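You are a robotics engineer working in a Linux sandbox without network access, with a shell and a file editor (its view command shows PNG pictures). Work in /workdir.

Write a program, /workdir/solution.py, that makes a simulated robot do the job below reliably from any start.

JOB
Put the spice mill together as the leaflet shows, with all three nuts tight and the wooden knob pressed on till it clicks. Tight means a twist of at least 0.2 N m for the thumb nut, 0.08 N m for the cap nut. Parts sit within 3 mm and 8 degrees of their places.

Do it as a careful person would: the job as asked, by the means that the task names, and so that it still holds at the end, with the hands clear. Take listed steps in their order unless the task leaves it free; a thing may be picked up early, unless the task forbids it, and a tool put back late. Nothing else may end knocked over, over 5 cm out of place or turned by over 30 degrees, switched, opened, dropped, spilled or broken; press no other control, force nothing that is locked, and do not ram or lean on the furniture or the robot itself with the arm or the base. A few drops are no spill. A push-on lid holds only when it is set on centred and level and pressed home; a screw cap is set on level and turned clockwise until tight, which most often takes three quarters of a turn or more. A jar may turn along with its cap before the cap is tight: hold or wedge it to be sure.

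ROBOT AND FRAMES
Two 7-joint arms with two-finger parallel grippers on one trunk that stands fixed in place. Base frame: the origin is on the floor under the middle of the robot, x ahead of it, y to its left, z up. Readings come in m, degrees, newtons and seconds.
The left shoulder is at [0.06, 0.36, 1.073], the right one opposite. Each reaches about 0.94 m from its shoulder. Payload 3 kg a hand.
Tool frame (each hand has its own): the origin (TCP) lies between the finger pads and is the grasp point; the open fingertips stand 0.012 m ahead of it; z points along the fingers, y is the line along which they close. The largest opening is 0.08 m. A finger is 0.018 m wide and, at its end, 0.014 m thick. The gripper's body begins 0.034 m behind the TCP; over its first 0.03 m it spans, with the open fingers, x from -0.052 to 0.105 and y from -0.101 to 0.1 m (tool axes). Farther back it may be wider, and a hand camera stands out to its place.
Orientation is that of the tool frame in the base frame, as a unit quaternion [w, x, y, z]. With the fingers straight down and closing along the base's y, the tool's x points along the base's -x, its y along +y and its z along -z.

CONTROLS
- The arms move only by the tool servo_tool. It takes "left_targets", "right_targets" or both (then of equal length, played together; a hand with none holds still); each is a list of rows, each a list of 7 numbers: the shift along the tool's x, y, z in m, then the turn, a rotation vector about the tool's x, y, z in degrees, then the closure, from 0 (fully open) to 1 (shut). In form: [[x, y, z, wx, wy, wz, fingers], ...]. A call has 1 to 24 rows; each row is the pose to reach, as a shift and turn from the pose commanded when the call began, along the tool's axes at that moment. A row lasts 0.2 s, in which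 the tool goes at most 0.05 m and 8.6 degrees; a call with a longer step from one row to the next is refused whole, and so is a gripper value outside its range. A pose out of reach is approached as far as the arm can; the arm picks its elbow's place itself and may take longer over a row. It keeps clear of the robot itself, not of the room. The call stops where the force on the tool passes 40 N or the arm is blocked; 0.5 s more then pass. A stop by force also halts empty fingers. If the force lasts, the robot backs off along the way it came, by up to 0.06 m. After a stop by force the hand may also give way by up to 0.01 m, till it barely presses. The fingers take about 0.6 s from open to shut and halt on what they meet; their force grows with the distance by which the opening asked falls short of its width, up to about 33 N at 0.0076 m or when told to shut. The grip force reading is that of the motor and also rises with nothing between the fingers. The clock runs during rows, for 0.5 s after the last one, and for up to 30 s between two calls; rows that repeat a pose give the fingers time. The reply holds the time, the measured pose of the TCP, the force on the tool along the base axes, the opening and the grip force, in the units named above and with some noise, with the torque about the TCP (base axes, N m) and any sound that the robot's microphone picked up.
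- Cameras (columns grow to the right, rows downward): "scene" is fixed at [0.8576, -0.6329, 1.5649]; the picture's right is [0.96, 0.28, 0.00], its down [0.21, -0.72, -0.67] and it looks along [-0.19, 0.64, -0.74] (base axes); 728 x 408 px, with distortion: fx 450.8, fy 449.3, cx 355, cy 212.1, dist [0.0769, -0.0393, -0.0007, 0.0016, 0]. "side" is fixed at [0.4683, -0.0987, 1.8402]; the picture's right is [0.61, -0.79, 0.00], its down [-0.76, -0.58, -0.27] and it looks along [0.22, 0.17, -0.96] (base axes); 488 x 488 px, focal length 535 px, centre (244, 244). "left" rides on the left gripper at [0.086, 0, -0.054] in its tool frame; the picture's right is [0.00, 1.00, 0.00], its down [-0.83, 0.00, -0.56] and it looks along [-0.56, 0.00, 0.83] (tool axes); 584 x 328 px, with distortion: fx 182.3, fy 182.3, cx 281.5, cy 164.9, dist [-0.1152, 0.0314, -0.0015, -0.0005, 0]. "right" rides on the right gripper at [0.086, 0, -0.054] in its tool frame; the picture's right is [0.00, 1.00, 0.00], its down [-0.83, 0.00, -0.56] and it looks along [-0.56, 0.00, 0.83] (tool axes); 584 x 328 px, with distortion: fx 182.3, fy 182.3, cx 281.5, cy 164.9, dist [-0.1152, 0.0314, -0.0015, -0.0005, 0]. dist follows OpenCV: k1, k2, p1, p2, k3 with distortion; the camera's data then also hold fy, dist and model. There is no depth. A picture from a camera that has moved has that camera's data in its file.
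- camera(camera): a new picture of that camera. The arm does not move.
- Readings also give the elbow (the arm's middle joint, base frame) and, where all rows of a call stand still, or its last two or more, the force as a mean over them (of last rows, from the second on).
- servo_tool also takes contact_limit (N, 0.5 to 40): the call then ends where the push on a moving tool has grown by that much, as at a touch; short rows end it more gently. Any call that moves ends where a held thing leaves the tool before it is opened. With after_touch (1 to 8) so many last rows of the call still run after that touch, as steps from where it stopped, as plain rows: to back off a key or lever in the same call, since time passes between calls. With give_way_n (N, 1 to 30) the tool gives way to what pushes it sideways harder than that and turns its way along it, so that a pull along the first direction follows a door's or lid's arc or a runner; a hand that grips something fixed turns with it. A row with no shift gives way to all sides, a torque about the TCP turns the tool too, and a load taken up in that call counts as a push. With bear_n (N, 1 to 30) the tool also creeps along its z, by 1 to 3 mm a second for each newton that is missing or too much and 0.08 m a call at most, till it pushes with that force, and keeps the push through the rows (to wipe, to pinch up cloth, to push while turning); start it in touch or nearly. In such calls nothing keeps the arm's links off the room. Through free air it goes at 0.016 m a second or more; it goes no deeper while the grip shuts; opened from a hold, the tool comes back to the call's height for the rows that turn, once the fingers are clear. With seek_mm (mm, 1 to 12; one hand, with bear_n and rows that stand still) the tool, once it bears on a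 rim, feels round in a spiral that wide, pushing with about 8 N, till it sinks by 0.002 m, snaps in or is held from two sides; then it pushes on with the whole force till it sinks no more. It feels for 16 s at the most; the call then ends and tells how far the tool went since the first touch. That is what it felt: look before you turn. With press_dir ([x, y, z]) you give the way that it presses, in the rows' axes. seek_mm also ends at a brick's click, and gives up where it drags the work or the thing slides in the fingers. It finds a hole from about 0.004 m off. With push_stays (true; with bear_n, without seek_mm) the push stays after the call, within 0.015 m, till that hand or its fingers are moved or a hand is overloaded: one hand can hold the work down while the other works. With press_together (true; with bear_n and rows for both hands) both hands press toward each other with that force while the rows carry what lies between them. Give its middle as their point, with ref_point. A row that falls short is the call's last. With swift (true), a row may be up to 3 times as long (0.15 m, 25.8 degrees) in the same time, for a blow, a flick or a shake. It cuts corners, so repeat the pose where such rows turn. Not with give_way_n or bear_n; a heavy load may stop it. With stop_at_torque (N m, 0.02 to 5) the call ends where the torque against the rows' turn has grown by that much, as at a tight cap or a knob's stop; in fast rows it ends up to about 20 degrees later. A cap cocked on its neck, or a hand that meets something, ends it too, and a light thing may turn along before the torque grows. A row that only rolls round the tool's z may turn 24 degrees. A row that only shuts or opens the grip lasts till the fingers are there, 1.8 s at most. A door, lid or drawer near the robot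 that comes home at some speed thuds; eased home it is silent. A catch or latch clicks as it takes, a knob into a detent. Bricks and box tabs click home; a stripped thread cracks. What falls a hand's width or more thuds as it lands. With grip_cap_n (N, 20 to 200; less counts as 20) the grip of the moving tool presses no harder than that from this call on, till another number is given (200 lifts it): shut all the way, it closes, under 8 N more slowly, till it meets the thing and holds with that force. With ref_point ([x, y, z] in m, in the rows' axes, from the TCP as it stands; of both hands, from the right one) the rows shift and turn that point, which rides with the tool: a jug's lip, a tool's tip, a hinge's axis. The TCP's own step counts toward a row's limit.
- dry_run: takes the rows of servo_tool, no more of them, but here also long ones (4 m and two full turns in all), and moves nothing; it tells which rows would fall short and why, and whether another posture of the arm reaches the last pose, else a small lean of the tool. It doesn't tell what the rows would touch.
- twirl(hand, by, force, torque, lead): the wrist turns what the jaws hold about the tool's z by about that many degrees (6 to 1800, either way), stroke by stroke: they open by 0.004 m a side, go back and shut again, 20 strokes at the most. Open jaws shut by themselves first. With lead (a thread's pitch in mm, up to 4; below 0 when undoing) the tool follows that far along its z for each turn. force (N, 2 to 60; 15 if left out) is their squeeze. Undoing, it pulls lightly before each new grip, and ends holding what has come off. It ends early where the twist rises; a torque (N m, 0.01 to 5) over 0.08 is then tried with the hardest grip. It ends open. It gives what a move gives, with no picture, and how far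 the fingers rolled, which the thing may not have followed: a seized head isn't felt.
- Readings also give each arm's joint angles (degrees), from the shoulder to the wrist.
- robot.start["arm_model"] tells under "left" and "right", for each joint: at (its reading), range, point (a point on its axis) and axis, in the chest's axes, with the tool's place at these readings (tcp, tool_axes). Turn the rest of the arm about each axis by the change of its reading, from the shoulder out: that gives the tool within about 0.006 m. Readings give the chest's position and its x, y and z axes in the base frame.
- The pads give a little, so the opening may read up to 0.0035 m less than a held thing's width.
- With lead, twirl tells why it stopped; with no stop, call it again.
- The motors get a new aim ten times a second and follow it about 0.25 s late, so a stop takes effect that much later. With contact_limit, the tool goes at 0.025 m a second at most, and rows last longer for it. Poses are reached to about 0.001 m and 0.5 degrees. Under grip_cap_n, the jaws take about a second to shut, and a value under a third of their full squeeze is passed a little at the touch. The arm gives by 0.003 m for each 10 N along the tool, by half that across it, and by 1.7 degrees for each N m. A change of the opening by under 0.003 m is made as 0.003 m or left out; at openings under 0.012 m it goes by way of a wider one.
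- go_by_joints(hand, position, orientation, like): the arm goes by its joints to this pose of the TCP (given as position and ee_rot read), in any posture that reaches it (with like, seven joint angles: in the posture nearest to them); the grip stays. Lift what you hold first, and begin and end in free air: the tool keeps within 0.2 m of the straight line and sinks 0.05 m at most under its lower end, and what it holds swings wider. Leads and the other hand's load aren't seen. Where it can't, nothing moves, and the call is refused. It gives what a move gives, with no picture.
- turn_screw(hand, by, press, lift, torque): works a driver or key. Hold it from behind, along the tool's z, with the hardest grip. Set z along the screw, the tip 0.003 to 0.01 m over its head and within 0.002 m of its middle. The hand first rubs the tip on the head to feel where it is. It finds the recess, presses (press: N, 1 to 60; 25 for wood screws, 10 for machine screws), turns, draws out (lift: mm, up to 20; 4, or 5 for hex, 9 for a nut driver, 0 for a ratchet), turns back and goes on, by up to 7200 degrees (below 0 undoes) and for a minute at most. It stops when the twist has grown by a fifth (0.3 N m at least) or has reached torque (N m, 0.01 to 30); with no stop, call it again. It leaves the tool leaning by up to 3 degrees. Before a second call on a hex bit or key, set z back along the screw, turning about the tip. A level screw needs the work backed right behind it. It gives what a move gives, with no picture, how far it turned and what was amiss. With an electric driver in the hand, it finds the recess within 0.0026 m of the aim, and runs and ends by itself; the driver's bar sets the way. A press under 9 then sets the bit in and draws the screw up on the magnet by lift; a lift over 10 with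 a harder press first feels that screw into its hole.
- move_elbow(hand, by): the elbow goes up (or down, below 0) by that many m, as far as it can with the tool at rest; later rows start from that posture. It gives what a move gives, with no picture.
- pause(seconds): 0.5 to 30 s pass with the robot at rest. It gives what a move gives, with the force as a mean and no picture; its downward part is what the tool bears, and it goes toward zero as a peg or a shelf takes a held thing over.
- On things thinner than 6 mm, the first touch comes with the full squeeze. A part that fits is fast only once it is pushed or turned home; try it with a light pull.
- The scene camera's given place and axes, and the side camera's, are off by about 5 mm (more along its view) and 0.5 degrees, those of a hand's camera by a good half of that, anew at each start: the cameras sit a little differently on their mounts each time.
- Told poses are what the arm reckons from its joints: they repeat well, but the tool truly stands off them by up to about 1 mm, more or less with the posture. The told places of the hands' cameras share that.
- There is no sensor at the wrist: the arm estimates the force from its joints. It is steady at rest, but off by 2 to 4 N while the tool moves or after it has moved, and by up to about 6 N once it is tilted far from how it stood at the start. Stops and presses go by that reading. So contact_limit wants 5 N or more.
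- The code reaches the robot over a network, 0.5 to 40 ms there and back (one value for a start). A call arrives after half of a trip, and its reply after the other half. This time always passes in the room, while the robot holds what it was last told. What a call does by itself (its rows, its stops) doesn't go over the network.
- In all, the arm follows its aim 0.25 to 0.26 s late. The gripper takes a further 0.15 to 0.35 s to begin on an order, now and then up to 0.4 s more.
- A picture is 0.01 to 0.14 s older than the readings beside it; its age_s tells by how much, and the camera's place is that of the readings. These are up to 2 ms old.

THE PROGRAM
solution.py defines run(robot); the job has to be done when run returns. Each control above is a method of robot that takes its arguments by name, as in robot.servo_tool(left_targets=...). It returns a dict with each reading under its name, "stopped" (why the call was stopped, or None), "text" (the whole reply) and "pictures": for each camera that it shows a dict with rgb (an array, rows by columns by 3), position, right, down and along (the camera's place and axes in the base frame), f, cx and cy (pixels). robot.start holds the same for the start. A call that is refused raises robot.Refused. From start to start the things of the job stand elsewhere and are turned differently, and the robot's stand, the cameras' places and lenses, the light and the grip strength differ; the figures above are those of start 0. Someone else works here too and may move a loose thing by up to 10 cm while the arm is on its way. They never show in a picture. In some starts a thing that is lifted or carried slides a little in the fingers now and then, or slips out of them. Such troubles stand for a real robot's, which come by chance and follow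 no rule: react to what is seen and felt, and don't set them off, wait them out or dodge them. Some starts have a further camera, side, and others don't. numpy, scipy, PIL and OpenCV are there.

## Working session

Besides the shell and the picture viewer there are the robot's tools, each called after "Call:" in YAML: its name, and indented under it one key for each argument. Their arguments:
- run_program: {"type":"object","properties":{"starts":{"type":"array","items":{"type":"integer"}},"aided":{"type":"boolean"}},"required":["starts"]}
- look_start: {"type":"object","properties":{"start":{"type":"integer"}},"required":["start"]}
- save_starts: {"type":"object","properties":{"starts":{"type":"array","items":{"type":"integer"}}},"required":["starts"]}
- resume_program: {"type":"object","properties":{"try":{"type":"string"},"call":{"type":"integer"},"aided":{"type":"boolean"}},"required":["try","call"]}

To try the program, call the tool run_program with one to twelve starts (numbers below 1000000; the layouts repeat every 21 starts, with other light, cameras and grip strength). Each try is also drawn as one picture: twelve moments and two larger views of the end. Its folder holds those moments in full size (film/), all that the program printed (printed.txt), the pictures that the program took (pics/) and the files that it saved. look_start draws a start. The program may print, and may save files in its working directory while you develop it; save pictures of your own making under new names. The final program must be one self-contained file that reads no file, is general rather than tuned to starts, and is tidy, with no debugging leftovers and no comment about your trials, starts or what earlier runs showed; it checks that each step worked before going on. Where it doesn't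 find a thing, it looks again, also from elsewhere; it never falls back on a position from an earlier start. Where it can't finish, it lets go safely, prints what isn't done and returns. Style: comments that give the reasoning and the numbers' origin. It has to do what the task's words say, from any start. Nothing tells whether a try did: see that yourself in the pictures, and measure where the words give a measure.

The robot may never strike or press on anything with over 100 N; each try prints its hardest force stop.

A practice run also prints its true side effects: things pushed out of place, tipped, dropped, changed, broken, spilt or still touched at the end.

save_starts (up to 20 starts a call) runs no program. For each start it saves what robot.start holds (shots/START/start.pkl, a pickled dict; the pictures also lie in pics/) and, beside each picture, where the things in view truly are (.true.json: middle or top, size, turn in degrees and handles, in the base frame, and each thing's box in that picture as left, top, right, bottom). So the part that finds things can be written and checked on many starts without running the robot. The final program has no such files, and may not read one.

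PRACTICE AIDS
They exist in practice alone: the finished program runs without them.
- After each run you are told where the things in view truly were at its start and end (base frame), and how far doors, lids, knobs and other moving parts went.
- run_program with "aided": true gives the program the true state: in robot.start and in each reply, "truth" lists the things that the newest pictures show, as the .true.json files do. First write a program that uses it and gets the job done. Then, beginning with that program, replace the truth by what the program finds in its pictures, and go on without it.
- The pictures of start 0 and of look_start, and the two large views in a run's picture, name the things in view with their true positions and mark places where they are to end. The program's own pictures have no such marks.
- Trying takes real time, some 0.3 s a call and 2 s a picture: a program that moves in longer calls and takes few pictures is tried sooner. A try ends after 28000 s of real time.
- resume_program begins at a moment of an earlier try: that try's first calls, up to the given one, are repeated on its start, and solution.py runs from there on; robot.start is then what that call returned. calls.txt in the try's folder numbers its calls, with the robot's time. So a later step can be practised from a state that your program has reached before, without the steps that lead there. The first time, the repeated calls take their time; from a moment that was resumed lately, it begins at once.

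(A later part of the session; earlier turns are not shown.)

```bash
cd /workdir && sed -n 268,305p src/i_job.py; cat ds.py tf.py; ls runs | tail -20; cat runs/028_start10/log.txt | cut -c1-220 | head -330
```

```text
        cloud = self.cloud(self.case)
        cost, arm, grip = min(((max(effort(arm, grip.shifted(by), 56, cloud, out) for by in (0, shift)), arm, grip)
                               for arm in self.arms for grip in grips if gap(grip, hand_boxes(56)[8:], case(CASE.skin)) > 4), key=lambda option: option[0])
        grip = case.inverse() @ grip
        self.note("draw", arm, shift, cost, grip)
        arm.fingers(56)
        self.travel(arm, (case @ grip).shifted(out * 45 + Z * 20), case @ grip, (case @ grip).shifted(shift + out * 45))
        self.see_case(arm)
        grip = self.case.pose @ grip
        if not arm.move(grip.shifted(out * 30), grip, step=5, contact_limit=7):
            raise Mishap("the fingers did not get at the case")
        arm.fingers(0)
        before = arm.pose
        arm.move(before.shifted(shift + 5 * unit(shift)), step=3, contact_limit=35)
        self.note("drawn", arm, shift, arm.pose.p - before.p)
        arm.fingers(56)
        self.note("opened", arm)
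        self.move_case(self.case.pose.shifted((arm.pose.p - before.p) * [1, 1, 0] - 2 * unit(shift)))
        away = arm.pose.shifted(out * 30)
        for _ in range(3):
            if arm.move(away, step=5, contact_limit=10):
                break
            self.note("caught", arm)
        arm.move(away.shifted(out * 15 + Z * 20), step=5, contact_limit=10)
        self.overlook(arm, 60)
        self.see_case(arm, 12)

    def over_nut(self, nut, toward, alone=True):
        """Bring the upright left hand's open fingers round nut, with the camera toward that bearing."""
        arm = self.arms[0]
        arm.fingers(36)
        tool = Pose(nut.pose([0, 0, 17]), pointing(toward))
        (self.travel if alone else self.go)(arm, tool.shifted(Z * 43), tool)
        self.see_case(arm)
        self.confirm(arm, nut, 1.5)
        tool = Pose(nut.pose([0, 0, 17]), tool.R)
        if not arm.move(tool, step=5, contact_limit=7):
            raise Mishap(f"the fingers did not get round the {nut.name}")
exec(open('lib.py').read()); exec(open('dv.py').read()); print=builtins.print
def data(s,cal=False):
    d=f'runs/024_start{s}/'; V=[loadv(d+f'sv{i}') for i in range(6)]+([loadv(d+f'cal{i}') for i in range(8)] if cal else [])
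    T={}
    for n,(p,R,raw) in pickle.load(open(d+'truth.pkl','rb')).items():
        T[n]=Pose([*p[:2],TABLE+7*(n=='shaft')],R); T[n].raw=raw
    return V,T
exec(open('ds.py').read())
import sys
parts=make_parts()
if len(sys.argv)<2:
  for n,p in parts.items(): print(n,[(round(r.lean),r.R[2].round(1).tolist(),round(r(p.shape.middle)[2],1)) for r in rests(p.shape,p.period)])
for s in map(int,sys.argv[1:]):
    V,T=data(s,True); t0=time.time(); out=[]; hid=[]
    for n in ['case','leaflet','hopper','holder','drawer','bridge','crank','spacer','ring','bush','thumb nut','second thumb nut','knob','cap nut','cone']:
        if n=='leaflet':
            P,g=find_leaflet([V[i] for i in (1,2,3,4,5,9,13)],hid); G=T['leaflet']@Pose([0,-96.5,0]); hid.append((LEAFLET,P))
            out.append(f"leaflet {(G.inverse()@P).p[:2].round()} {wrap(P.yaw-G.yaw):.1f} g{g:.1f}"); continue
        p=parts[n]; up=Pose(-p.shape.middle*[1,1,0])
        m,P=Search(V[:6],p,hid).best([up])
        if P is None: out.append(n+' NONE'); continue
        hid.append((p.shape,P))
        if n=='holder': hid.append((SHAFT,P.shifted(Z*7)))
        G=min((T[k] for k in T if k.endswith(n.replace('second ',''))),key=lambda G:flat(G.p-P.p),default=None)
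        if G is None: out.append(f'{n} ?{m:.2f}'); continue
        e=flat(P.p-G.p); a=wrap(P.yaw-G.yaw,p.period if n!='case' else 180) if p.period>10 else 0
        out.append(f"{n[:6]} {m:.2f}"+(f" <<{e:.1f}mm {a:.0f}°>>" if e>2.2 or abs(a)>4 else ''))
    print(s,f'{time.time()-t0:.0f}s',' | '.join(out),flush=True)
024_start10
024_start11
024_start2
024_start3
024_start4
024_start5
024_start6
024_start7
024_start8
024_start9
025_start13
025_start16
025_start7
025_start9
026_start9
027_start10
027_start12
028_start1
028_start10
028_start12
mount right [-2.22 -1.62 -2.62] [-0.14 -0.02 -0.13] [785.3  54.  740. ] yaw -77.0 lean 0.0 0.94
mount left [ 1.11 -0.58 -1.25] [-0.36  0.03  0.05] [784.8  53.6 740. ] yaw -76.6 lean 0.0 0.93
plan crank at [600.7  18.  740. ] yaw -91.0 lean 0.0: left cost 0.1 tilt 35 wind -31->-31 goal [ 630.7 -118.8  740. ] yaw -91.0 lean 0.0 t=34 J=[  23   34  -10  106  -63  -11 -118]
  #4 confirm crank moved [-0.8 -0.5] 0.3 q 0.77
  #5 confirm crank moved [-0.  -0.3] -0.1 q 0.80
  #6 confirm crank moved [-0.1 -0.4] 0.0 q 0.76
  draw t=21 p=[ 610.3 -430.3 1090.5] F=[-1.1 -1.4 -0.2] Mz=-0.11 w=80.0 g=0.0   [-25.37   9.23   0.  ] 0.2 [-45.4 -46.   30.7] yaw 90.0 lean 130.0
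  case [0.92 0.28 0.  ] -0.75 0.71
  drawn t=82 p=[708.5  93.4 770.5] F=[13.3 -3.5  2.1] Mz=-0.33 w=35.5 g=43.9   [-25.37   9.23   0.  ] [-22.4   6.   -0.2]
  opened t=84 p=[708.5  93.4 770.6] F=[1.2 2.6 2. ] Mz=-0.22 w=56.6 g=0.0  
  unwind t=87 p=[665.1  82.7 790.8] F=[-0.2  1.   0.1] Mz=-0.27 w=56.6 g=0.1   [32.8, 51.4, 2.8, 88.6, -113.1, 19.9, -52.7]
  unwound t=91 p=[ 648.5   14.6 1070.7] F=[-0.8  0.5  1. ] Mz=-0.13 w=56.6 g=0.1   [35.6, 13.8, -6.7, 116.5, -42.1, 7.1, -130.9]
  case [-1.98  0.45  0.  ] -0.49 0.92
    truth case [762.  59. 740.] tilt 0 | in case [0. 0. 0.] 0
plan drawer at [652.  249.5 740. ] yaw -87.0 lean 0.0: right cost 2.2 tilt 45 wind 3->12 goal [698.7  45.7 754. ] yaw -77.9 lean 0.0 t=94 J=[ 70  51 -51 111 -52 -24 -96]
  #15 confirm drawer moved [0.6 0.4] 0.7 q 0.70
  #16 confirm drawer moved [ 0.1 -0.1] -0.4 q 0.72
  #17 confirm drawer moved [-0.3  0.6] -0.4 q 0.65
  #18 sight drawer moved [-0.2  1.   0. ] -0.2 q 0.69 | case [ 0.2 -0.1  0. ] -0.1 q 0.98 w=59.5
  slide t=116 p=[638.3  31.3 784.8] F=[-1.4  0.8  1.4] Mz=-0.10 w=59.5 g=44.2   drawer True 0 0
  slid t=120 p=[695.1  43.6 784.7] F=[ 0.8 -0.7  1.2] Mz=-0.06 w=59.5 g=43.6   drawer [  0.29 -13.51   0.51]
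  pushed t=128 p=[687.8  43.5 789.9] F=[-0.2  0.5  0.8] Mz=-0.06 w=35.5 g=0.0  the force on the tool changed by as much as was a  drawer 1.91
  inspect drawer [ 0.6 -0.7  0. ] 0.89 off [8.4 1.8 0. ] 0.79 t=131 p=[647.2  16.  919.2] F=[0.  2.2 0.4] Mz=-0.30 w=35.5 g=0.1  
    truth drawer [711.6  47.2 754. ] tilt 0 | in case [  1.1 -51.7  14. ] 0
   dumped drawer t 130.6
plan shaft at [830. 245. 747.] yaw -105.0 lean 0.0: left cost 0.3 tilt 35 wind 5->-28 goal [763.4  59.5 800.5] yaw -138.0 lean 0.0 t=69 J=[  -2    0   -6  115    0   64 -117]
  #23 confirm shaft moved [-0.3 -0.3] 0.0 q 0.73
  #24 confirm shaft moved [ 0.3 -0.4] 0.0 q 0.83
  #25 confirm shaft moved [-0.  -0.1] 0.0 q 0.87
  #26 sight shaft moved [-0.2 -0.1  0. ] 0.0 q 0.78 | case [-1.2 -1.2  0. ] 0.4 q 0.95 w=9.0
  insert t=159 p=[762.8  58.7 900. ] F=[-3.   1.   4.7] Mz=-0.01 w=9.0 g=44.5   shaft -0.49 [0. 0. 0.] 0
  inspect shaft [0.1 0.7 0. ] 0.94 off [0. 0. 0.] 0.8 t=166 p=[641.1  86.8 917.2] F=[-0.8  0.7  0.7] Mz=-0.15 w=15.0 g=0.0  
    truth shaft [762.  58. 800.] tilt 0 | in case [ 1.  -0.2 60. ] -59
   dumped shaft t 165.7
plan cone at [753. 379. 740.] yaw -83.0 lean 0.0: left cost 3.5 tilt 42 wind 57->3 goal [762.2  58.3 824. ] yaw -137.4 lean 0.0 t=166 J=[  67   33  -47  130  -25  -20 -132]
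  #29 confirm cone moved [-0.4 -0.5] -0.6 q 0.88
  #30 confirm cone moved [0.4 0.2] 0.0 q 0.81
  #31 confirm cone moved [-0.   0.2] 0.0 q 0.74
  #32 sight cone moved [-0.2 -0.6  0. ] 0.0 q 0.78 | case [-0.5 -0.3  0. ] 0.0 q 0.92 w=22.7
  insert t=195 p=[756.1  58.4 850.7] F=[-1.7  0.   2.7] Mz=-0.16 w=22.7 g=44.1  the force on the tool changed by as much as was a  cone -0.1 [0. 0. 0.] 0
  inspect cone [0.4 1.3 0. ] 0.93 off [0.  0.  0.6] 0.76 t=202 p=[641.   85.8 917.8] F=[-1.4  0.7  0.6] Mz=-0.24 w=28.8 g=0.0  
    truth cone [763.  58. 824.] tilt 0 | in case [ 1.2  0.8 84. ] -59
   dumped cone t 202.0
plan ring at [621. 374. 740.] yaw -68.0 lean 0.0: left cost 4.5 tilt 50 wind 82->12 goal [761.7  58.  824. ] yaw -137.6 lean 0.0 t=202 J=[  65   32  -45  130  -23  -20 -134]
  #35 confirm ring moved [-0.1  0. ] 0.7 q 0.85
  #36 confirm ring moved [0.  0.1] 0.0 q 0.79
  #37 confirm ring moved [ 0.3 -0. ] 0.0 q 0.68
  unwind t=216 p=[621.1 368.7 791.5] F=[ 1.  -1.5 -2.4] Mz=-0.06 w=44.5 g=43.9   [74.9, 72.7, -61.9, 120.0, 21.9, 34.9, -88.3]
  unwound t=222 p=[ 756.6   57.4 1070.1] F=[-0.3 -1.8 -0.3] Mz=0.09 w=44.5 g=44.4   [31.6, 24.5, -6.8, 97.1, -61.1, 30.2, -94.4]
  #40 sight ring moved [-0.6 -0.8  0. ] 0.0 q 0.69 | case [ 0.4 -0.3  0. ] 0.2 q 1.00 w=44.5
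  insert t=233 p=[757.2  57.  850.9] F=[-0.8 -0.1  1.3] Mz=-0.08 w=44.5 g=43.6  the force on the tool changed by as much as was a  ring 0.0 [0. 0. 0.] 0
  inspect ring [0.1 1.3 0. ] 0.94 off [0. 0. 0.] 0.9 t=240 p=[641.2  86.7 917.9] F=[-1.7  1.2  1.6] Mz=-0.18 w=50.6 g=0.1  
    truth ring [762.  58. 824.] tilt 0 | in case [ 1.  -0.2 84. ] -60
   dumped ring t 240.1
plan hopper at [856. 352. 740.] yaw -80.0 lean 0.0: left cost 0.8 tilt 43 wind -30->-17 goal [762.1  57.7 837. ] yaw -67.4 lean 0.0 t=240 J=[  30   24  -10  113 -122    2  -50]
  unwind t=242 p=[641.   86.6 917.9] F=[-1.6  1.3  1.4] Mz=-0.19 w=19.5 g=0.2   [29.8, 24.2, -10.6, 113.0, -121.9, 2.4, -50.1]
  unwound t=246 p=[ 756.8  323.3 1069.7] F=[-0.8 -0.8  0.3] Mz=-0.04 w=19.5 g=0.0   [-19.7, 14.7, 21.9, 118.6, -14.3, 5.3, -203.9]
  #45 confirm hopper moved [-0.3 -0.8] 0.0 q 0.96
  #46 confirm hopper moved [-0.  -0.2] 0.0 q 0.95
  #47 confirm hopper moved [0.3 0.2] 0.0 q 0.92
  #48 sight hopper moved [ 2.1 -1.9  0. ] 0.0 q 0.59 | case [-0.3 -0.3  0. ] -0.2 q 0.93 w=4.2
  insert t=271 p=[748.7  22.  876.6] F=[-0.3  1.7  1.5] Mz=-0.14 w=4.2 g=44.1  the force on the tool changed by as much as was a  hopper 0.11 [0. 0. 0.] 0
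  inspect hopper [0.5 1.4 0. ] 0.87 off [0.  0.  0.1] 0.94 t=278 p=[640.9  87.8 917.9] F=[-0.7  1.3  0.7] Mz=-0.22 w=10.2 g=0.0  
    truth hopper [762.  59. 837.] tilt 0 | in case [ 0.  0. 97.] 6
   dumped hopper t 278.2
plan bridge at [ 832. -150.  740.] yaw -91.0 lean 0.0: right cost 10.0 tilt 20 wind -91->-78 goal [761.8  57.4 880. ] yaw -77.6 lean 0.0 t=137 J=[  14    1  -21  114    1   65 -118]
  unwind t=278 p=[640.9  87.8 917.9] F=[-0.7  1.3  0.7] Mz=-0.22 w=10.2 g=0.0   [35.3, 25.0, -16.2, 111.7, -126.5, 0.6, -43.7]
  unwound t=284 p=[ 609.5  430.3 1090.1] F=[ 1.3 -1.8  1.2] Mz=-0.15 w=10.2 g=0.0   [7.1, 0.3, -14.4, 115.2, -0.1, 64.5, -117.2]
  #53 confirm bridge moved [0.3 0.5] -0.2 q 1.00
  #54 confirm bridge moved [0.3 1.1] -0.0 q 1.00
  #55 confirm bridge moved [-0.2  0.9] 0.1 q 0.96
  #56 sight bridge moved [ 0.1 -0.1  0. ] -0.1 q 0.90 | case [0.5 1.7 0. ] -0.3 q 0.81 w=25.6
  insert t=308 p=[768.3  31.5 916.8] F=[ 0.9 -1.3  1.2] Mz=0.10 w=25.6 g=43.4  the force on the tool changed by as much as was a  bridge 19.8 [0. 0. 0.] 0
  insert t=313 p=[768.5  33.1 896.7] F=[ 1.3 -1.1  0.2] Mz=0.08 w=25.6 g=44.5  the force on the tool changed by as much as was a  bridge -0.3 [0.78 0.45 0.  ] 0
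  inspect bridge [ 1.  -0.7  0. ] 0.9 off [0.  0.  1.3] 0.97 t=323 p=[646.4  14.2 947.9] F=[0.7 1.4 2.4] Mz=-0.13 w=31.7 g=0.1  
    truth bridge [763.  58. 880.] tilt 0 | in case [  1.2   0.8 140. ] 0
   dumped bridge t 322.8
plan bush at [703. -92. 740.] yaw -118.0 lean 0.0: right cost 3.1 tilt 35 wind 12->12 goal [762.3  59.1 880. ] yaw -117.8 lean 0.0 t=323 J=[  60   31  -37  115  -53  -11 -110]
  #60 confirm bush moved [-0.4  0.2] 0.0 q 0.97
  #61 confirm bush moved [-0.  -0.2] 0.0 q 0.93
  #62 confirm bush moved [ 0.2 -0.4] 0.0 q 0.95
  #63 sight bush moved [-0.2  0.8  0. ] 0.0 q 0.96 | case [0.7 0.5 0. ] -0.3 q 0.97 w=22.4
  insert t=347 p=[763.7  58.7 906.6] F=[ 0.  -1.3  3.5] Mz=0.05 w=22.4 g=44.5  the force on the tool changed by as much as was a  bush 0.1 [0. 0. 0.] 0
  inspect bush [-0.3  0.4  0. ] 0.88 off [0.  0.  2.4] 0.97 t=353 p=[646.   17.  948.7] F=[1.2 0.6 0.8] Mz=-0.12 w=28.5 g=0.1  
    truth bush [764.  59. 880.] tilt 0 | in case [  0.4   2.  140. ] -41
   dumped bush t 353.1
plan thumb nut at [ 775. -237.  740.] yaw -105.0 lean 0.0: right cost 1.5 tilt 25 wind -5->22 goal [752.7 108.5 890. ] yaw -78.1 lean 0.0 t=353 J=[ 51  30 -28 108 -84  -6 -82]
  #66 confirm thumb nut moved [-0. -0.] 0.0 q 0.91
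  #67 confirm thumb nut moved [0.2 0.5] 0.0 q 0.92
  #68 confirm thumb nut moved [-0.3 -0.1] 0.0 q 0.94
  #69 sight thumb nut moved [0.2 0.9 0. ] 0.0 q 0.91 | case [0.4 0.1 0. ] -0.0 q 0.84 w=25.6
  insert t=376 p=[752.1 107.5 914.8] F=[ 1.9 -1.8  1.6] Mz=0.00 w=25.6 g=43.6  the force on the tool changed by as much as was a  thumb nut 6.0 [0. 0. 0.] 0
  inspect thumb nut [-0.1 -1.3  0. ] 0.9 off [0.  0.  0.5] 0.99 t=382 p=[647.8  15.1 964.2] F=[ 1.  -0.8  0.3] Mz=0.04 w=31.4 g=0.0  
    truth thumb nut [752. 108. 896.] tilt 0 | in case [-50.    0.4 156. ] -2
    truth second thumb nut [ 649. -297.  740.] tilt 0 | in case [ 324.7 -184.5    0. ] -29
   dumped thumb nut t 381.8
plan second thumb nut at [ 649. -297.  740.] yaw -107.0 lean 0.0: right cost 1.3 tilt 35 wind -37->12 goal [773.6  10.7 890. ] yaw -58.1 lean 0.0 t=382 J=[ 31  25  -5 110 -85   2 -90]
  #72 confirm second thumb nut moved [0.2 0.5] 0.0 q 0.86
  #73 confirm second thumb nut moved [-0.5 -0.1] 0.0 q 0.88
  #74 confirm second thumb nut moved [-0.3  0.5] 0.0 q 0.90
  #75 sight second thumb nut moved [0.8 1.  0. ] 0.0 q 0.95 | case [-0.2 -0.3  0. ] 0.3 q 0.98 w=25.6
  insert t=404 p=[772.5   9.4 914.6] F=[ 1.  -1.   3.1] Mz=0.11 w=25.6 g=43.3  the force on the tool changed by as much as was a  second thumb nut 6.0 [0. 0. 0.] 0
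  inspect second thumb nut [ 0.1 -0.3  0. ] 0.86 off [0.  0.  0.4] 0.95 t=409 p=[646.3  14.9 963.4] F=[ 0.3 -0.9  3. ] Mz=0.01 w=31.4 g=0.1  
    truth thumb nut [752. 108. 896.] tilt 0 | in case [-50.    0.4 156. ] -2
    truth second thumb nut [773.  10. 896.] tilt 0 | in case [ 50.2   0.6 156. ] 17
   dumped second thumb nut t 409.2
  case [-1.1  -0.78  0.  ] 0.24 0.92
  #78 confirm second thumb nut moved [0.  0.7] 0.0 q 0.95
  twirl t=489 p=[773.2  10.2 911.2] F=[ 0.1 -0.7 -0.5] Mz=-0.11 w=40.6 g=0.0  {'fingers rolled': 900.0, 'strokes': 7} -0.51 None
    truth thumb nut [752. 108. 896.] tilt 0 | in case [-50.    0.4 156. ] -2
    truth second thumb nut [773.  10. 893.] tilt 0 | in case [ 50.2   0.6 153. ] -163
  twirl t=555 p=[773.   10.3 909. ] F=[ 0.6 -2.3 -0.6] Mz=-0.24 w=40.6 g=0.1  {'fingers rolled': 900.0, 'strokes': 7} -0.83 None
    truth thumb nut [752. 108. 896.] tilt 0 | in case [-50.    0.4 156. ] -2
    truth second thumb nut [773.  10. 891.] tilt 0 | in case [ 50.2   0.6 151. ] 16
  twirl t=585 p=[773.2   9.5 908.1] F=[0.7 1.1 1.1] Mz=-0.09 w=40.6 g=0.1  {'fingers rolled': 360.0, 'strokes': 4} -1.15 None
    truth thumb nut [752. 108. 896.] tilt 0 | in case [-50.    0.4 156. ] -2
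    truth second thumb nut [773.  10. 890.] tilt 0 | in case [ 50.2   0.6 150. ] 16
  twirl t=598 p=[773.1   9.5 908.2] F=[-1.7  1.  -0.2] Mz=-0.05 w=39.4 g=0.0 the twist at the wrist rose to the torque asked fo {'fingers rolled': 11.0, 'strokes': 2} -20.55 the twist at the wrist rose to the torque aske
    truth thumb nut [752. 108. 896.] tilt 0 | in case [-50.    0.4 156. ] -2
    truth second thumb nut [773.  10. 890.] tilt 0 | in case [ 50.2   0.6 150. ] -4
  twirl t=611 p=[773.1   9.6 908.3] F=[-0.8 -1.6  0.3] Mz=0.07 w=39.4 g=0.2 the twist at the wrist rose to the torque asked fo {'fingers rolled': 1.0, 'strokes': 2} -23.88 the twist at the wrist rose to the torque asked 
    truth thumb nut [752. 108. 896.] tilt 0 | in case [-50.    0.4 156. ] -2
    truth second thumb nut [773.  10. 890.] tilt 0 | in case [ 50.2   0.6 150. ] -7
  twirl t=624 p=[773.    9.6 908.3] F=[-0.9 -1.7  1.7] Mz=-0.07 w=39.4 g=0.1 the twist at the wrist rose to the torque asked fo {'fingers rolled': 1.0, 'strokes': 2} -27.14 the twist at the wrist rose to the torque asked
    truth thumb nut [752. 108. 896.] tilt 0 | in case [-50.    0.4 156. ] -2
    truth second thumb nut [773.  10. 890.] tilt 0 | in case [ 50.2   0.6 150. ] -10
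  twirl t=637 p=[773.1   9.8 908.2] F=[-0.7  0.5 -1.1] Mz=0.01 w=39.4 g=0.0 the twist at the wrist rose to the torque asked fo {'fingers rolled': 1.0, 'strokes': 2} -29.75 the twist at the wrist rose to the torque asked 
    truth thumb nut [752. 108. 896.] tilt 0 | in case [-50.    0.4 156. ] -2
    truth second thumb nut [773.  10. 890.] tilt 0 | in case [ 50.2   0.6 150. ] -13
  case [ 0.26 -0.86  0.  ] 0.02 0.88
  #87 confirm thumb nut moved [0.5 1. ] 0.0 q 0.95
  twirl t=710 p=[751.8 107.8 911.6] F=[ 0.4 -1.1 -0.5] Mz=-0.17 w=40.6 g=0.1  {'fingers rolled': 900.0, 'strokes': 7} -0.55 None
    truth thumb nut [752. 108. 893.] tilt 0 | in case [-50.    0.4 153. ] 173
    truth second thumb nut [773.  10. 890.] tilt 0 | in case [ 50.2   0.6 150. ] -13
  twirl t=774 p=[751.7 107.6 910. ] F=[-0.5 -0.2  1.3] Mz=0.05 w=40.6 g=0.0  {'fingers rolled': 900.0, 'strokes': 7} -0.23 None
    truth thumb nut [751. 108. 891.] tilt 0 | in case [-50.2  -0.6 151. ] -7
    truth second thumb nut [773.  10. 890.] tilt 0 | in case [ 50.2   0.6 150. ] -12
  twirl t=804 p=[751.4 107.9 909.9] F=[-1.6  1.4  0.8] Mz=-0.06 w=40.6 g=0.0  {'fingers rolled': 360.0, 'strokes': 4} -0.39 None
    truth thumb nut [751. 108. 890.] tilt 0 | in case [-50.2  -0.6 150. ] -7
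    truth second thumb nut [773.  10. 890.] tilt 0 | in case [ 50.2   0.6 150. ] -12
  twirl t=817 p=[751.4 107.7 909.8] F=[-1.9 -1.1  0.8] Mz=-0.18 w=39.4 g=0.1 the twist at the wrist rose to the torque asked fo {'fingers rolled': 11.0, 'strokes': 2} -18.31 the twist at the wrist rose to the torque aske
    truth thumb nut [751. 108. 890.] tilt 0 | in case [-50.2  -0.6 150. ] -26
    truth second thumb nut [773.  10. 890.] tilt 0 | in case [ 50.2   0.6 150. ] -12
  twirl t=830 p=[751.2 107.2 909.8] F=[ 1.1 -0.   0.5] Mz=-0.23 w=39.4 g=0.0 the twist at the wrist rose to the torque asked fo {'fingers rolled': 1.0, 'strokes': 2} -21.88 the twist at the wrist rose to the torque asked
    truth thumb nut [751. 108. 890.] tilt 0 | in case [-50.2   0.3 150. ] -30
    truth second thumb nut [773.  10. 890.] tilt 0 | in case [ 50.2  -0.3 150. ] -13
  twirl t=842 p=[751.1 107.3 909.8] F=[ 1.1 -0.8  1. ] Mz=-0.15 w=39.4 g=0.1 the twist at the wrist rose to the torque asked fo {'fingers rolled': 2.0, 'strokes': 2} -23.82 the twist at the wrist rose to the torque asked
    truth thumb nut [751. 108. 890.] tilt 0 | in case [-50.2   0.3 150. ] -32
    truth second thumb nut [773.  10. 890.] tilt 0 | in case [ 50.2  -0.3 150. ] -13
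  twirl t=855 p=[751.1 106.8 909.9] F=[0.9 0.8 1.2] Mz=-0.10 w=39.4 g=0.1 the twist at the wrist rose to the torque asked fo {'fingers rolled': 1.0, 'strokes': 2} -26.74 the twist at the wrist rose to the torque asked fo
    truth thumb nut [751. 108. 890.] tilt 0 | in case [-50.2   0.3 150. ] -35
    truth second thumb nut [773.  10. 890.] tilt 0 | in case [ 50.2  -0.3 150. ] -13
plan spacer at [ 751. -121.  740.] yaw -106.0 lean 0.0: right cost 0.8 tilt 25 wind 14->22 goal [762.3  57.7 900. ] yaw -97.6 lean 0.0 t=415 J=[   3    0  -10  115    0   65 -117]
  #96 confirm spacer moved [0.2 0.7] 0.0 q 1.00
  #97 confirm spacer moved [0.1 0.6] 0.0 q 0.98
  #98 confirm spacer moved [-0.2 -0.8] 0.0 q 0.97
  #99 sight spacer moved [-0.3  0.7  0. ] 0.0 q 0.89 | case [0.6 1.7 0. ] 0.2 q 0.99 w=26.9
  insert t=886 p=[763.3  59.  917. ] F=[ 0.9 -1.8  2.8] Mz=0.04 w=26.9 g=44.2   spacer -0.4 [0. 0. 0.] 0
  inspect spacer [-0.3 -0.3  0. ] 0.89 off [0. 0. 2.] 0.92 t=892 p=[646.9  14.9 967.2] F=[-0.5  0.9  0.5] Mz=-0.16 w=33.0 g=0.1  
    truth spacer [763.  59. 900.] tilt 0 | in case [  0.2   1.  160. ] -20
   dumped spacer t 892.1
plan crank at [ 631.  -119.2  740. ] yaw -91.2 lean 0.0: left cost 2.4 tilt 0 wind -71->-57 goal [763.   59.4 912. ] yaw -77.3 lean 0.0 t=864 J=[ -17    0   10  115    0   64 -104]
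  #102 confirm crank moved [ 0.5 -1. ] -0.7 q 0.84
  #103 confirm crank moved [ 0.1 -0.3] 0.1 q 0.84
  #104 confirm crank moved [-0.1 -0. ] 0.1 q 0.74
  #105 sight crank moved [-0.1 -0.5  0. ] -2.8 q 0.41 | case [-0.5 -0.9  0. ] 0.3 q 0.97 w=22.7
  insert t=921 p=[762.6  58.3 928.5] F=[-1.2 -1.1  3.5] Mz=-0.04 w=22.7 g=43.9   crank -0.1 [0. 0. 0.] 0
  inspect crank [-1.   0.9  0. ] 0.93 off [ 0.  0. -4.] 0.47 t=928 p=[641.3  87.1 980.4] F=[-2.3  0.8  0.8] Mz=-0.22 w=28.5 g=0.0  
    truth crank [761.7  57.4 900. ] tilt 8 | in case [  1.5  -0.7 160. ] -3
   dumped crank t 928.3
plan cap nut at [ 720. -285.  740.] yaw -81.0 lean 0.0: right cost 0.3 tilt 35 wind -1->33 goal [762.5  58.5 922. ] yaw -47.2 lean 0.0 t=899 J=[  23    0  -30  115    0   64 -118]
  #108 confirm cap nut moved [-0.1  0.6] 0.0 q 0.94
  #109 confirm cap nut moved [-0.1  0.3] 0.0 q 0.95
  #110 confirm cap nut moved [ 0.4 -0.3] 0.0 q 0.72
  #111 sight cap nut moved [-0.1  0.6  0. ] 0.0 q 0.76 | case [0.2 1.  0. ] -0.3 q 0.99 w=25.6
  insert t=957 p=[763.9  59.1 946.7] F=[2.1 1.8 2.5] Mz=-0.03 w=25.6 g=43.5  the force on the tool changed by as much as was a  cap nut 6.2 [0. 0. 0.] 0
  inspect cap nut [ 0.3 -0.7  0. ] 0.91 off [0.  0.  2.3] 0.87 t=963 p=[646.1  15.5 996.7] F=[1.5 1.5 0.8] Mz=-0.11 w=31.7 g=0.0  
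    truth cap nut [763.  59. 928.] tilt 0 | in case [  0.2   1.  188. ] 30
   dumped cap nut t 962.6
  fenced t=974 p=[781.4 -28.3 909.6] F=[2.5 0.5 1. ] Mz=0.23 w=26.2 g=0.1  
  case [-1.77 -0.85  0.  ] 0.15 0.92
  #115 confirm cap nut moved [1.5 0.4] 0.0 q 0.97
base [[0.209, -0.1], [0.21, -0.1], [0.207, -0.1]] ['left_mean force', 'left_moment', 'right_mean force', 'right_moment']
right [0.2, 0.196, 0.195, 0.195, 0.182, 0.226, 0.228, 0.23, 0.228, 0.217, 0.207, 0.204, 0.192, 0.188, 0.185, 0.247, 0.324, 0.322, 0.251, 0.254, 0.255, 0.26, 0.247]
left [0.01, -0.25, -0.21, -0.09, -0.13, -0.34, -0.23, 0.09, -0.11, -0.18, -0.17, 0.04, -0.17, -0.17, -0.12, -0.09, -0.03, -0.17, -0.26, -0.28, -0.14, -0.22, -0.16]
    truth cap nut [761.  59. 923.] tilt 0 | in case [ -0.2  -1.  183. ] -11
    truth crank [761.4  58.4 908. ] tilt 3 | in case [  0.5  -0.7 168. ] 3
    truth cone [761.  59. 824.] tilt 0 | in case [-0.2 -1.  84. ] -110
open (0.24546384323866471, -0.24)
right [0.228, 0.206, 0.207, 0.168, 0.169, 0.16, 0.258, 0.226, 0.241, 0.253, 0.259, 0.276, 0.278, 0.262, 0.251, 0.24, 0.276, 0.27, 0.274, 0.271, 0.273, 0.282, 0.258]
left [-0.12, 0.04, -0.21, -0.25, -0.14, -0.16, -0.19, -0.03, -0.04, -0.08, -0.25, -0.12, -0.17, -0.29, -0.12, -0.24, -0.05, -0.05, -0.25, -0.17, -0.25, -0.24, -0.19]
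    truth cap nut [763.  59. 922.] tilt 1 | in case [  0.2   1.  182. ] -102
    truth crank [762.7  59.4 911. ] tilt 1 | in case [ -0.2   0.8 171. ] -3
    truth cone [762.  59. 824.] tilt 1 | in case [ 0.  0. 84.] 162
open (0.27901439018056584, -0.15)
right [0.274, 0.209, 0.202, 0.21, 0.158, 0.191, 0.296, 0.317, 0.291, 0.293, 0.296, 0.296, 0.294, 0.292, 0.292, 0.309, 0.25, 0.232, 0.197, 0.167, 0.288, 0.285, 0.338]
left [-0.14, -0.09, -0.22, -0.25, 0.03, -0.13, -0.16, -0.03, -0.19, -0.21, -0.29, 0.05, -0.14, -0.1, 0.02, -0.1, 0.0, -0.27, -0.01, 0.0, -0.07, -0.35, -0.25]
    truth cap nut [762.  59. 922.] tilt 0 | in case [  0.   0. 182.] 170
    truth crank [762.1  58.6 911. ] tilt 1 | in case [  0.4   0.  171. ] 2
    truth cone [762.  59. 824.] tilt 0 | in case [ 0.  0. 84.] 78
open (0.2745201300707924, -0.21)
0.08 14 t=1464 p=[761.8  60.7 933.2] F=[-1.2 -0.7 -0. ] Mz=-0.21 w=41.0 g=0.0 the twist at the wrist rose to the torque asked fo {'fingers rolled': 32.0, 'strokes': 2} the twist at the wrist rose to the torque asked for
0.09 13 t=1478 p=[762.6  59.7 940.3] F=[-0.5  0.2 -0.8] Mz=-0.26 w=41.0 g=0.0 the twist at the wrist rose to the torque asked fo {'fingers rolled': 2.0, 'strokes': 2} the twist at the wrist rose to the torque asked for
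0.1 13 t=1492 p=[763.   59.9 939.3] F=[-1.1  0.6  1. ] Mz=-0.01 w=41.0 g=0.0 the twist at the wrist rose to the torque asked fo {'fingers rolled': 2.0, 'strokes': 2} the twist at the wrist rose to the torque asked for
0.11 13 t=1507 p=[763.2  59.8 939.5] F=[ 0.5  0.6 -0.2] Mz=-0.19 w=41.3 g=0.1 the twist at the wrist rose to the torque asked fo {'fingers rolled': 12.0, 'strokes': 2} the twist at the wrist rose to the torque asked for
0.12 13 t=1521 p=[762.3  59.9 940. ] F=[0.1 0.5 0.3] Mz=-0.20 w=41.3 g=0.1 the twist at the wrist rose to the torque asked fo {'fingers rolled': 19.0, 'strokes': 2} the twist at the wrist rose to the torque asked for
0.13 14 t=1537 p=[762.4  59.5 940.2] F=[ 1.6 -0.2 -1.5] Mz=-0.14 w=41.3 g=0.0 the twist at the wrist rose to the torque asked fo {'fingers rolled': 19.0, 'strokes': 2} the twist at the wrist rose to the torque asked for
  case [ 0.34 -0.05  0.  ] 0.1 0.97
  #117 confirm crank moved [0. 0.] 1.2 q 0.79
    truth crank [763.6  56.9 910. ] tilt 1 | in case [  2.4   1.  170. ] 0
    truth cap nut [763.  57. 922.] tilt 1 | in case [  2.2   0.5 182. ] 124
plan knob at [ 721. -178.  740.] yaw -96.0 lean 0.0: right cost 0.0 tilt 35 wind 4->14 goal [782.4 -23.8 922. ] yaw -85.6 lean 0.1 t=1547 J=[   8    0  -15  115    0   64 -104]
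  #119 confirm knob moved [0.7 0.7] 0.0 q 0.89
  #120 confirm knob moved [0.1 0.2] 0.0 q 0.80
  #121 confirm knob moved [ 0.1 -0.3] 0.0 q 0.74
  #122 sight knob moved [-1.   0.1  0. ] 0.0 q 0.66 | case [1.7 0.6 0. ] -0.4 q 0.90 w=24.6
  insert t=1580 p=[785.5 -24.4 963. ] F=[1.  0.  3.8] Mz=-0.18 w=24.6 g=43.7  the force on the tool changed by as much as was a  knob 7.0 [0. 0. 0.] 0
  insert t=1584 p=[786.4 -23.3 960. ] F=[ 0.3 -0.6  2.1] Mz=0.03 w=24.6 g=44.2  the force on the tool changed by as much as was a  knob 4.0 [0.78 0.45 0.  ] 0
  insert t=1590 p=[784.6 -22.7 959.9] F=[-0.1  1.   1.5] Mz=-0.09 w=24.6 g=44.0  the force on the tool changed by as much as was a  knob 3.9 [0.  0.9 0. ] 0
  insert t=1595 p=[783.9 -23.9 959.7] F=[-0.6 -1.   3.3] Mz=-0.03 w=24.6 g=43.7  the force on the tool changed by as much as was a  knob 3.7 [-0.78  0.45  0.  ] 0
  insert t=1600 p=[784.1 -24.2 950.4] F=[ 0.5 -0.3  4. ] Mz=-0.01 w=24.6 g=44.0   knob -5.6 [-0.78 -0.45  0.  ] 0
    truth knob [783. -24. 918.] tilt 0 | in case [ 85.6   1.8 178. ] -9
    truth crank [762.8  58.8 905. ] tilt 4 | in case [  0.4   0.8 165. ] 1
    truth cap nut [762.  59. 923.] tilt 0 | in case [  0.   0. 183.] 153
  press 1 None t=1602 p=[784.1 -24.3 950. ] F=[0.4 0.  4.5] Mz=-0.02 w=24.6 g=44.2  
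  press 2 None t=1605 p=[784.  -24.3 948.8] F=[ 0.6 -0.1  5.6] Mz=0.02 w=24.6 g=42.9  
  press 3 None t=1607 p=[784.3 -24.5 948.1] F=[ 0.8 -1.3  6.8] Mz=0.00 w=24.6 g=44.3  
    truth knob [783. -24. 916.] tilt 1 | in case [ 85.6   1.8 176. ] -9
    truth crank [762.1  58.6 903. ] tilt 6 | in case [  0.4   0.  163. ] 2
    truth cap nut [762.  59. 924.] tilt 0 | in case [  0.   0. 184.] 154
    truth case [762.  59. 740.] tilt 0 | in case [0. 0. 0.] 0
  press 4 None t=1610 p=[784.1 -24.  947.2] F=[ 1.5 -1.6  8.4] Mz=-0.16 w=24.6 g=44.3  
  press 5 None t=1612 p=[783.9 -24.3 946.3] F=[ 1.  -1.4 10.9] Mz=-0.12 w=24.6 g=43.9  
  press 6 None t=1614 p=[785.  -24.3 945.7] F=[-0.1 -1.2 12.7] Mz=-0.11 w=24.6 g=43.9  
    truth knob [784. -24. 913.] tilt 3 | in case [ 85.8   2.8 173. ] -9
    truth crank [762.1  58.6 901. ] tilt 7 | in case [  0.4   0.  161. ] 2
    truth cap nut [762.  60. 925.] tilt 0 | in case [ -1.    0.2 185. ] 154
    truth case [762.  59. 740.] tilt 0 | in case [0. 0. 0.] 0
  press 7 None t=1617 p=[783.8 -24.9 945.2] F=[ 0.1 -2.6 14.7] Mz=-0.07 w=24.6 g=43.6  
  press 8 None t=1620 p=[784.2 -24.7 945. ] F=[ 0.  -4.2 19. ] Mz=-0.09 w=24.6 g=44.2  
  press 9 None t=1622 p=[784.7 -24.5 944.9] F=[-0.3 -4.8 23.1] Mz=-0.08 w=25.0 g=44.0  
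    truth knob [784. -24. 912.] tilt 3 | in case [ 85.8   2.8 172. ] -9
    truth crank [762.8  59.8 901. ] tilt 8 | in case [ -0.5   1.  161. ] 1
    truth cap nut [762.  60. 925.] tilt 0 | in case [ -1.    0.2 185. ] 153
    truth case [762.  59. 740.] tilt 0 | in case [0. 0. 0.] 0
  press 10 None t=1626 p=[785.2 -24.2 944.1] F=[ 0.8 -5.  29.3] Mz=-0.11 w=25.0 g=44.4  
  press 11 None t=1629 p=[784.2 -24.4 938.4] F=[ 3.7 -4.2 29.6] Mz=-0.12 w=24.6 g=43.6  {'heard': 'snap'}
  press 12 None t=1631 p=[784.1 -24.4 938.4] F=[ 3.5 -4.4 28.8] Mz=-0.14 w=24.6 g=43.4  
    truth knob [784. -24. 911.] tilt 4 | in case [ 85.8   2.8 171. ] -9
    truth crank [762.8  59.8 901. ] tilt 8 | in case [ -0.5   1.  161. ] 1
    truth cap nut [762.  60. 925.] tilt 0 | in case [ -1.    0.2 185. ] 153
    truth case [762.  59. 740.] tilt 0 | in case [0. 0. 0.] 0
  press 13 None t=1633 p=[783.9 -24.4 938.2] F=[ 3.6 -4.6 29.2] Mz=-0.14 w=24.6 g=43.9  
  press 14 None t=1636 p=[784.4 -24.5 937.8] F=[ 1.1 -5.4 29.5] Mz=-0.22 w=24.6 g=44.0  
  press 15 None t=1638 p=[784.5 -24.5 937.7] F=[ 1.5 -6.7 32.6] Mz=-0.12 w=24.6 g=43.8  
    truth knob [784. -24. 911.] tilt 5 | in case [ 85.8   2.8 171. ] -9
    truth crank [762.8  59.8 901. ] tilt 8 | in case [ -0.5   1.  161. ] 1
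    truth cap nut [762.  60. 925.] tilt 0 | in case [ -1.    0.2 185. ] 153
    truth case [762.  59. 740.] tilt 0 | in case [0. 0. 0.] 0
    truth knob [782. -23. 920.] tilt 1 | in case [ 84.4   1.  180. ] -9
    truth crank [762.6  59.9 910. ] tilt 1 | in case [ -0.8   0.7 170. ] 0
    truth cap nut [762.  60. 922.] tilt 0 | in case [ -1.    0.2 182. ] 152
    truth case [762.  59. 740.] tilt 0 | in case [0. 0. 0.] 0
  inspect knob [-0.5  0.2  0. ] 0.91 off [0.  0.  3.6] 0.83 t=1647 p=[647.6  14.4 985.6] F=[-0.6 -0.1  0.6] Mz=-0.02 w=30.7 g=0.0  
    truth knob [782. -23. 920.] tilt 1 | in case [ 84.4   1.  180. ] -9
   dumped knob t 1647.3
  case [-1.55  0.18  0.  ] 0.42 0.97
  #129 confirm crank moved [0. 0.] -0.2 q 0.89
    truth crank [762.6  59.9 910. ] tilt 1 | in case [ -0.8   0.7 170. ] 0
    truth knob [782. -23. 920.] tilt 1 | in case [ 84.4   1.  180. ] -9
    truth case [762.  59. 740.] tilt 0 | in case [0. 0. 0.] 0
```

View /workdir/start0/pics/000_scene.png

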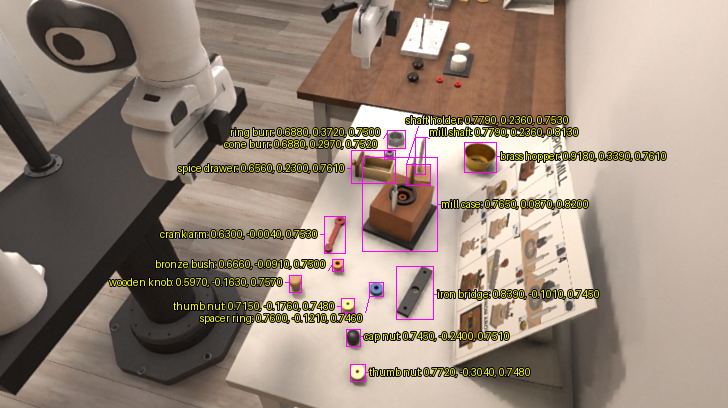

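```bash
cd /workdir && ls tmp pics | head -80; cat rect.py; cat runs/028_start12/log.txt | cut -c1-250 | tail -40
```

```text
pics:

tmp:
a.txt
b.txt
c1.py
c2.py
c3.py
c4.py
c5.py
c6.py
c7.py
e.py
l.png
m.png
m2.png
model.py
o.png
st.py
from ba import *
X0=np.array([0.85,0.8,5.6,-0.24,-0.12,-0.03])
def lp(f,x=X0): return corrected(loadpic(f),x)
def rect(p,o,u,v,ur,vr,s=8,grid=10):
    a=np.arange(ur[0],ur[1],1/s); b=np.arange(vr[1],vr[0],-1/s)
    A,B=np.meshgrid(a,b); X=np.array(o)+(A[...,None]*np.array(u)+B[...,None]*np.array(v))*1e-3
    uv=proj(p,X).reshape(*A.shape,2).astype(np.float32)
    im=cv2.remap(p['rgb'],uv[...,0],uv[...,1],cv2.INTER_CUBIC)
    im=(255*(im/255.)**0.7).astype(np.uint8)
    ov=im.copy()
    for g in range(int(np.ceil(ur[0]/grid))*grid,ur[1],grid):
        x=int((g-ur[0])*s); cv2.line(ov,(x,0),(x,im.shape[0]),(0,255,255)); cv2.putText(im,str(g),(x+1,10),0,0.35,(0,0,255));cv2.putText(ov,str(g),(x+1,10),0,0.35,(0,0,255))
    for g in range(int(np.ceil(vr[0]/grid))*grid,vr[1],grid):
        y=int((vr[1]-g)*s); cv2.line(ov,(0,y),(im.shape[1],y),(0,255,255)); cv2.putText(im,str(g),(0,y-1),0,0.35,(0,0,255));cv2.putText(ov,str(g),(0,y-1),0,0.35,(0,0,255))
    return cv2.addWeighted(im,0.7,ov,0.3,0)
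def side(p,xy,ur,vr,s=8,grid=5,z0=0.74):
    o=np.array([xy[0],xy[1],z0]); d=o-p['position']; d[2]=0; d/=np.linalg.norm(d)
    return rect(p,o,[d[1],-d[0],0],[0,0,1],ur,vr,s,grid)
def ax(yaw):
    a=np.radians(yaw); return np.array([np.cos(a),np.sin(a),0]),np.array([-np.sin(a),np.cos(a),0])
def hcat(ims,f='tmp/m.png'):
    h=max(i.shape[0] for i in ims)
    W=np.hstack([np.pad(i,((0,h-i.shape[0]),(0,4),(0,0))) for i in ims])
    if f: Image.fromarray(W).save(f)
    return W
def vcat(ims,f='tmp/m.png'):
    w=max(i.shape[1] for i in ims)
    W=np.vstack([np.pad(i,((0,4),(0,w-i.shape[1]),(0,0))) for i in ims])
    if f: Image.fromarray(W).save(f)
    return W
mount right [ 2.95  4.62 -2.38] [0.2  0.12 0.13] [757.4  95.2 740. ] yaw -81.2 lean 0.0 0.93
mount left [-1.8   1.1  -5.12] [-0.64  1.17 -1.69] [758.3  95.2 740. ] yaw -79.5 lean 0.0 0.81
    truth case [758.  96. 740.] tilt 0 | in case [0. 0. 0.] 0
plan drawer at [652.  250.5 740. ] yaw -93.0 lean 0.0: left cost 3.2 tilt 35 wind -3->11 goal [693.4  83.2 754. ] yaw -79.5 lean 0.0 t=38 J=[  41   33  -34  113  -66  -20 -109]
  #4 confirm drawer moved [0.5 0.4] 1.9 q 0.71
  #5 confirm drawer moved [ 0.1 -0.5] -0.1 q 0.69
  #6 confirm drawer moved [0.  0.6] -0.2 q 0.69
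  #7 sight drawer moved [ 0.4 -0.1  0. ] 0.2 q 0.70 | case [-0.2  3.9  0. ] 0.3 q 0.82 w=59.7
  slide t=58 p=[619.8  73.  784.1] F=[-2.   0.5  0.1] Mz=-0.03 w=59.7 g=36.4  the force on the tool changed by as much as was a  drawer False 0 0
  slide t=63 p=[633.2  75.4 785.2] F=[-1.2 -0.3 -3.2] Mz=-0.06 w=59.7 g=35.6   drawer True 0.9 0
  slid t=66 p=[688.1  85.1 783.9] F=[-1.6  0.9  0.3] Mz=0.07 w=59.7 g=36.4   drawer [  0.85 -14.85   0.07]
  pushed t=75 p=[681.5  85.4 790. ] F=[-1.3  1.3 -0.1] Mz=-0.14 w=35.7 g=0.1  the force on the tool changed by as much as was a  drawer 2.42
  inspect drawer [-0.2 -2.4  0. ] 0.82 off [-7.9 -1.5  0. ] 0.45 t=78 p=[635.4 121.4 917.2] F=[-1.8 -0.3 -1.4] Mz=0.06 w=35.7 g=0.0  
    truth drawer [707.3  86.6 754. ] tilt 0 | in case [  1.3 -51.5  14. ] 0
   dumped drawer t 78.2
plan shaft at [807. 235. 747.] yaw -112.0 lean 0.0: left cost 0.6 tilt 35 wind 28->1 goal [758.1  99.1 800.5] yaw -139.2 lean 0.0 t=78 J=[ 77  44 -67 128 -52 -30 -98]
  unwind t=80 p=[635.6 121.7 917.1] F=[-1.6  0.1 -0.8] Mz=-0.01 w=25.5 g=0.2   [76.7, 44.4, -66.9, 128.4, -52.0, -29.6, -97.3]
  unwound t=84 p=[ 757.5  243.  1069.7] F=[-0.9 -0.4 -1. ] Mz=0.07 w=25.5 g=0.0   [15.2, 17.0, -3.4, 104.7, -36.6, 35.9, -114.2]
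  #15 confirm shaft moved [ 0.5 -1.3] 0.0 q 0.70
  #16 confirm shaft moved [-0.2  0.9] 0.0 q 0.69
  #17 confirm shaft moved [0.2 0.3] 0.0 q 0.68
  #18 sight shaft moved [-0.1  1.   0. ] 0.0 q 0.57 | case [ 0.  -5.1  0. ] -0.7 q 0.86 w=9.0
  insert t=104 p=[758.   93.1 919.1] F=[-1.2  1.   1.9] Mz=-0.11 w=9.0 g=36.0  the force on the tool changed by as much as was a  shaft 19.2 [0. 0. 0.] 0
  insert t=110 p=[759.2  93.7 899.4] F=[-0.5  3.8 -0.2] Mz=-0.06 w=9.0 g=35.5  the force on the tool changed by as much as was a  shaft -0.5 [0.78 0.45 0.  ] 0
  inspect shaft [-0.6  2.2  0. ] 0.81 off [0.  0.  0.4] 0.36 t=118 p=[635.5 117.3 918.3] F=[-0.9 -0.8  1.1] Mz=0.16 w=15.1 g=0.1  
    truth shaft [758.  96. 800.] tilt 0 | in case [ 0.  0. 60.] -60
   dumped shaft t 117.8
plan cone at [754. 332. 740.] yaw -117.0 lean 0.0: left cost 5.9 tilt 42 wind -37->0 goal [758.1  94.  824. ] yaw -79.8 lean 0.0 t=118 J=[  26   22   -9  116 -127    4  -46]
  unwind t=120 p=[635.4 117.5 918.2] F=[-0.4 -0.6  1. ] Mz=0.06 w=40.0 g=0.1   [26.4, 21.8, -8.9, 116.1, -126.5, 3.6, -45.9]
  unwound t=125 p=[ 749.3  335.8 1069.9] F=[-0.3  0.   0.5] Mz=0.01 w=40.0 g=0.0   [-69.1, 42.0, 75.4, 113.8, -30.0, 22.4, -202.5]
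  #24 confirm cone moved [ 0.1 -1.6] 1.6 q 0.75
  #25 confirm cone moved [1.  1.1] 0.0 q 0.73
  #26 confirm cone moved [-0.2  0.1] 0.0 q 0.71
MISHAP the left arm was held up on its way ['t=137 p=[749.9 335.9 914.8] F=[-0.5  1.9 -0.5] Mz=-0.14 w=0.0 g=27.9  the held thing left the tool; the commanded pose  ']
    truth cone [745. 373. 731.] tilt 98 | in case [-275.6   30.5   -9. ] -106
```

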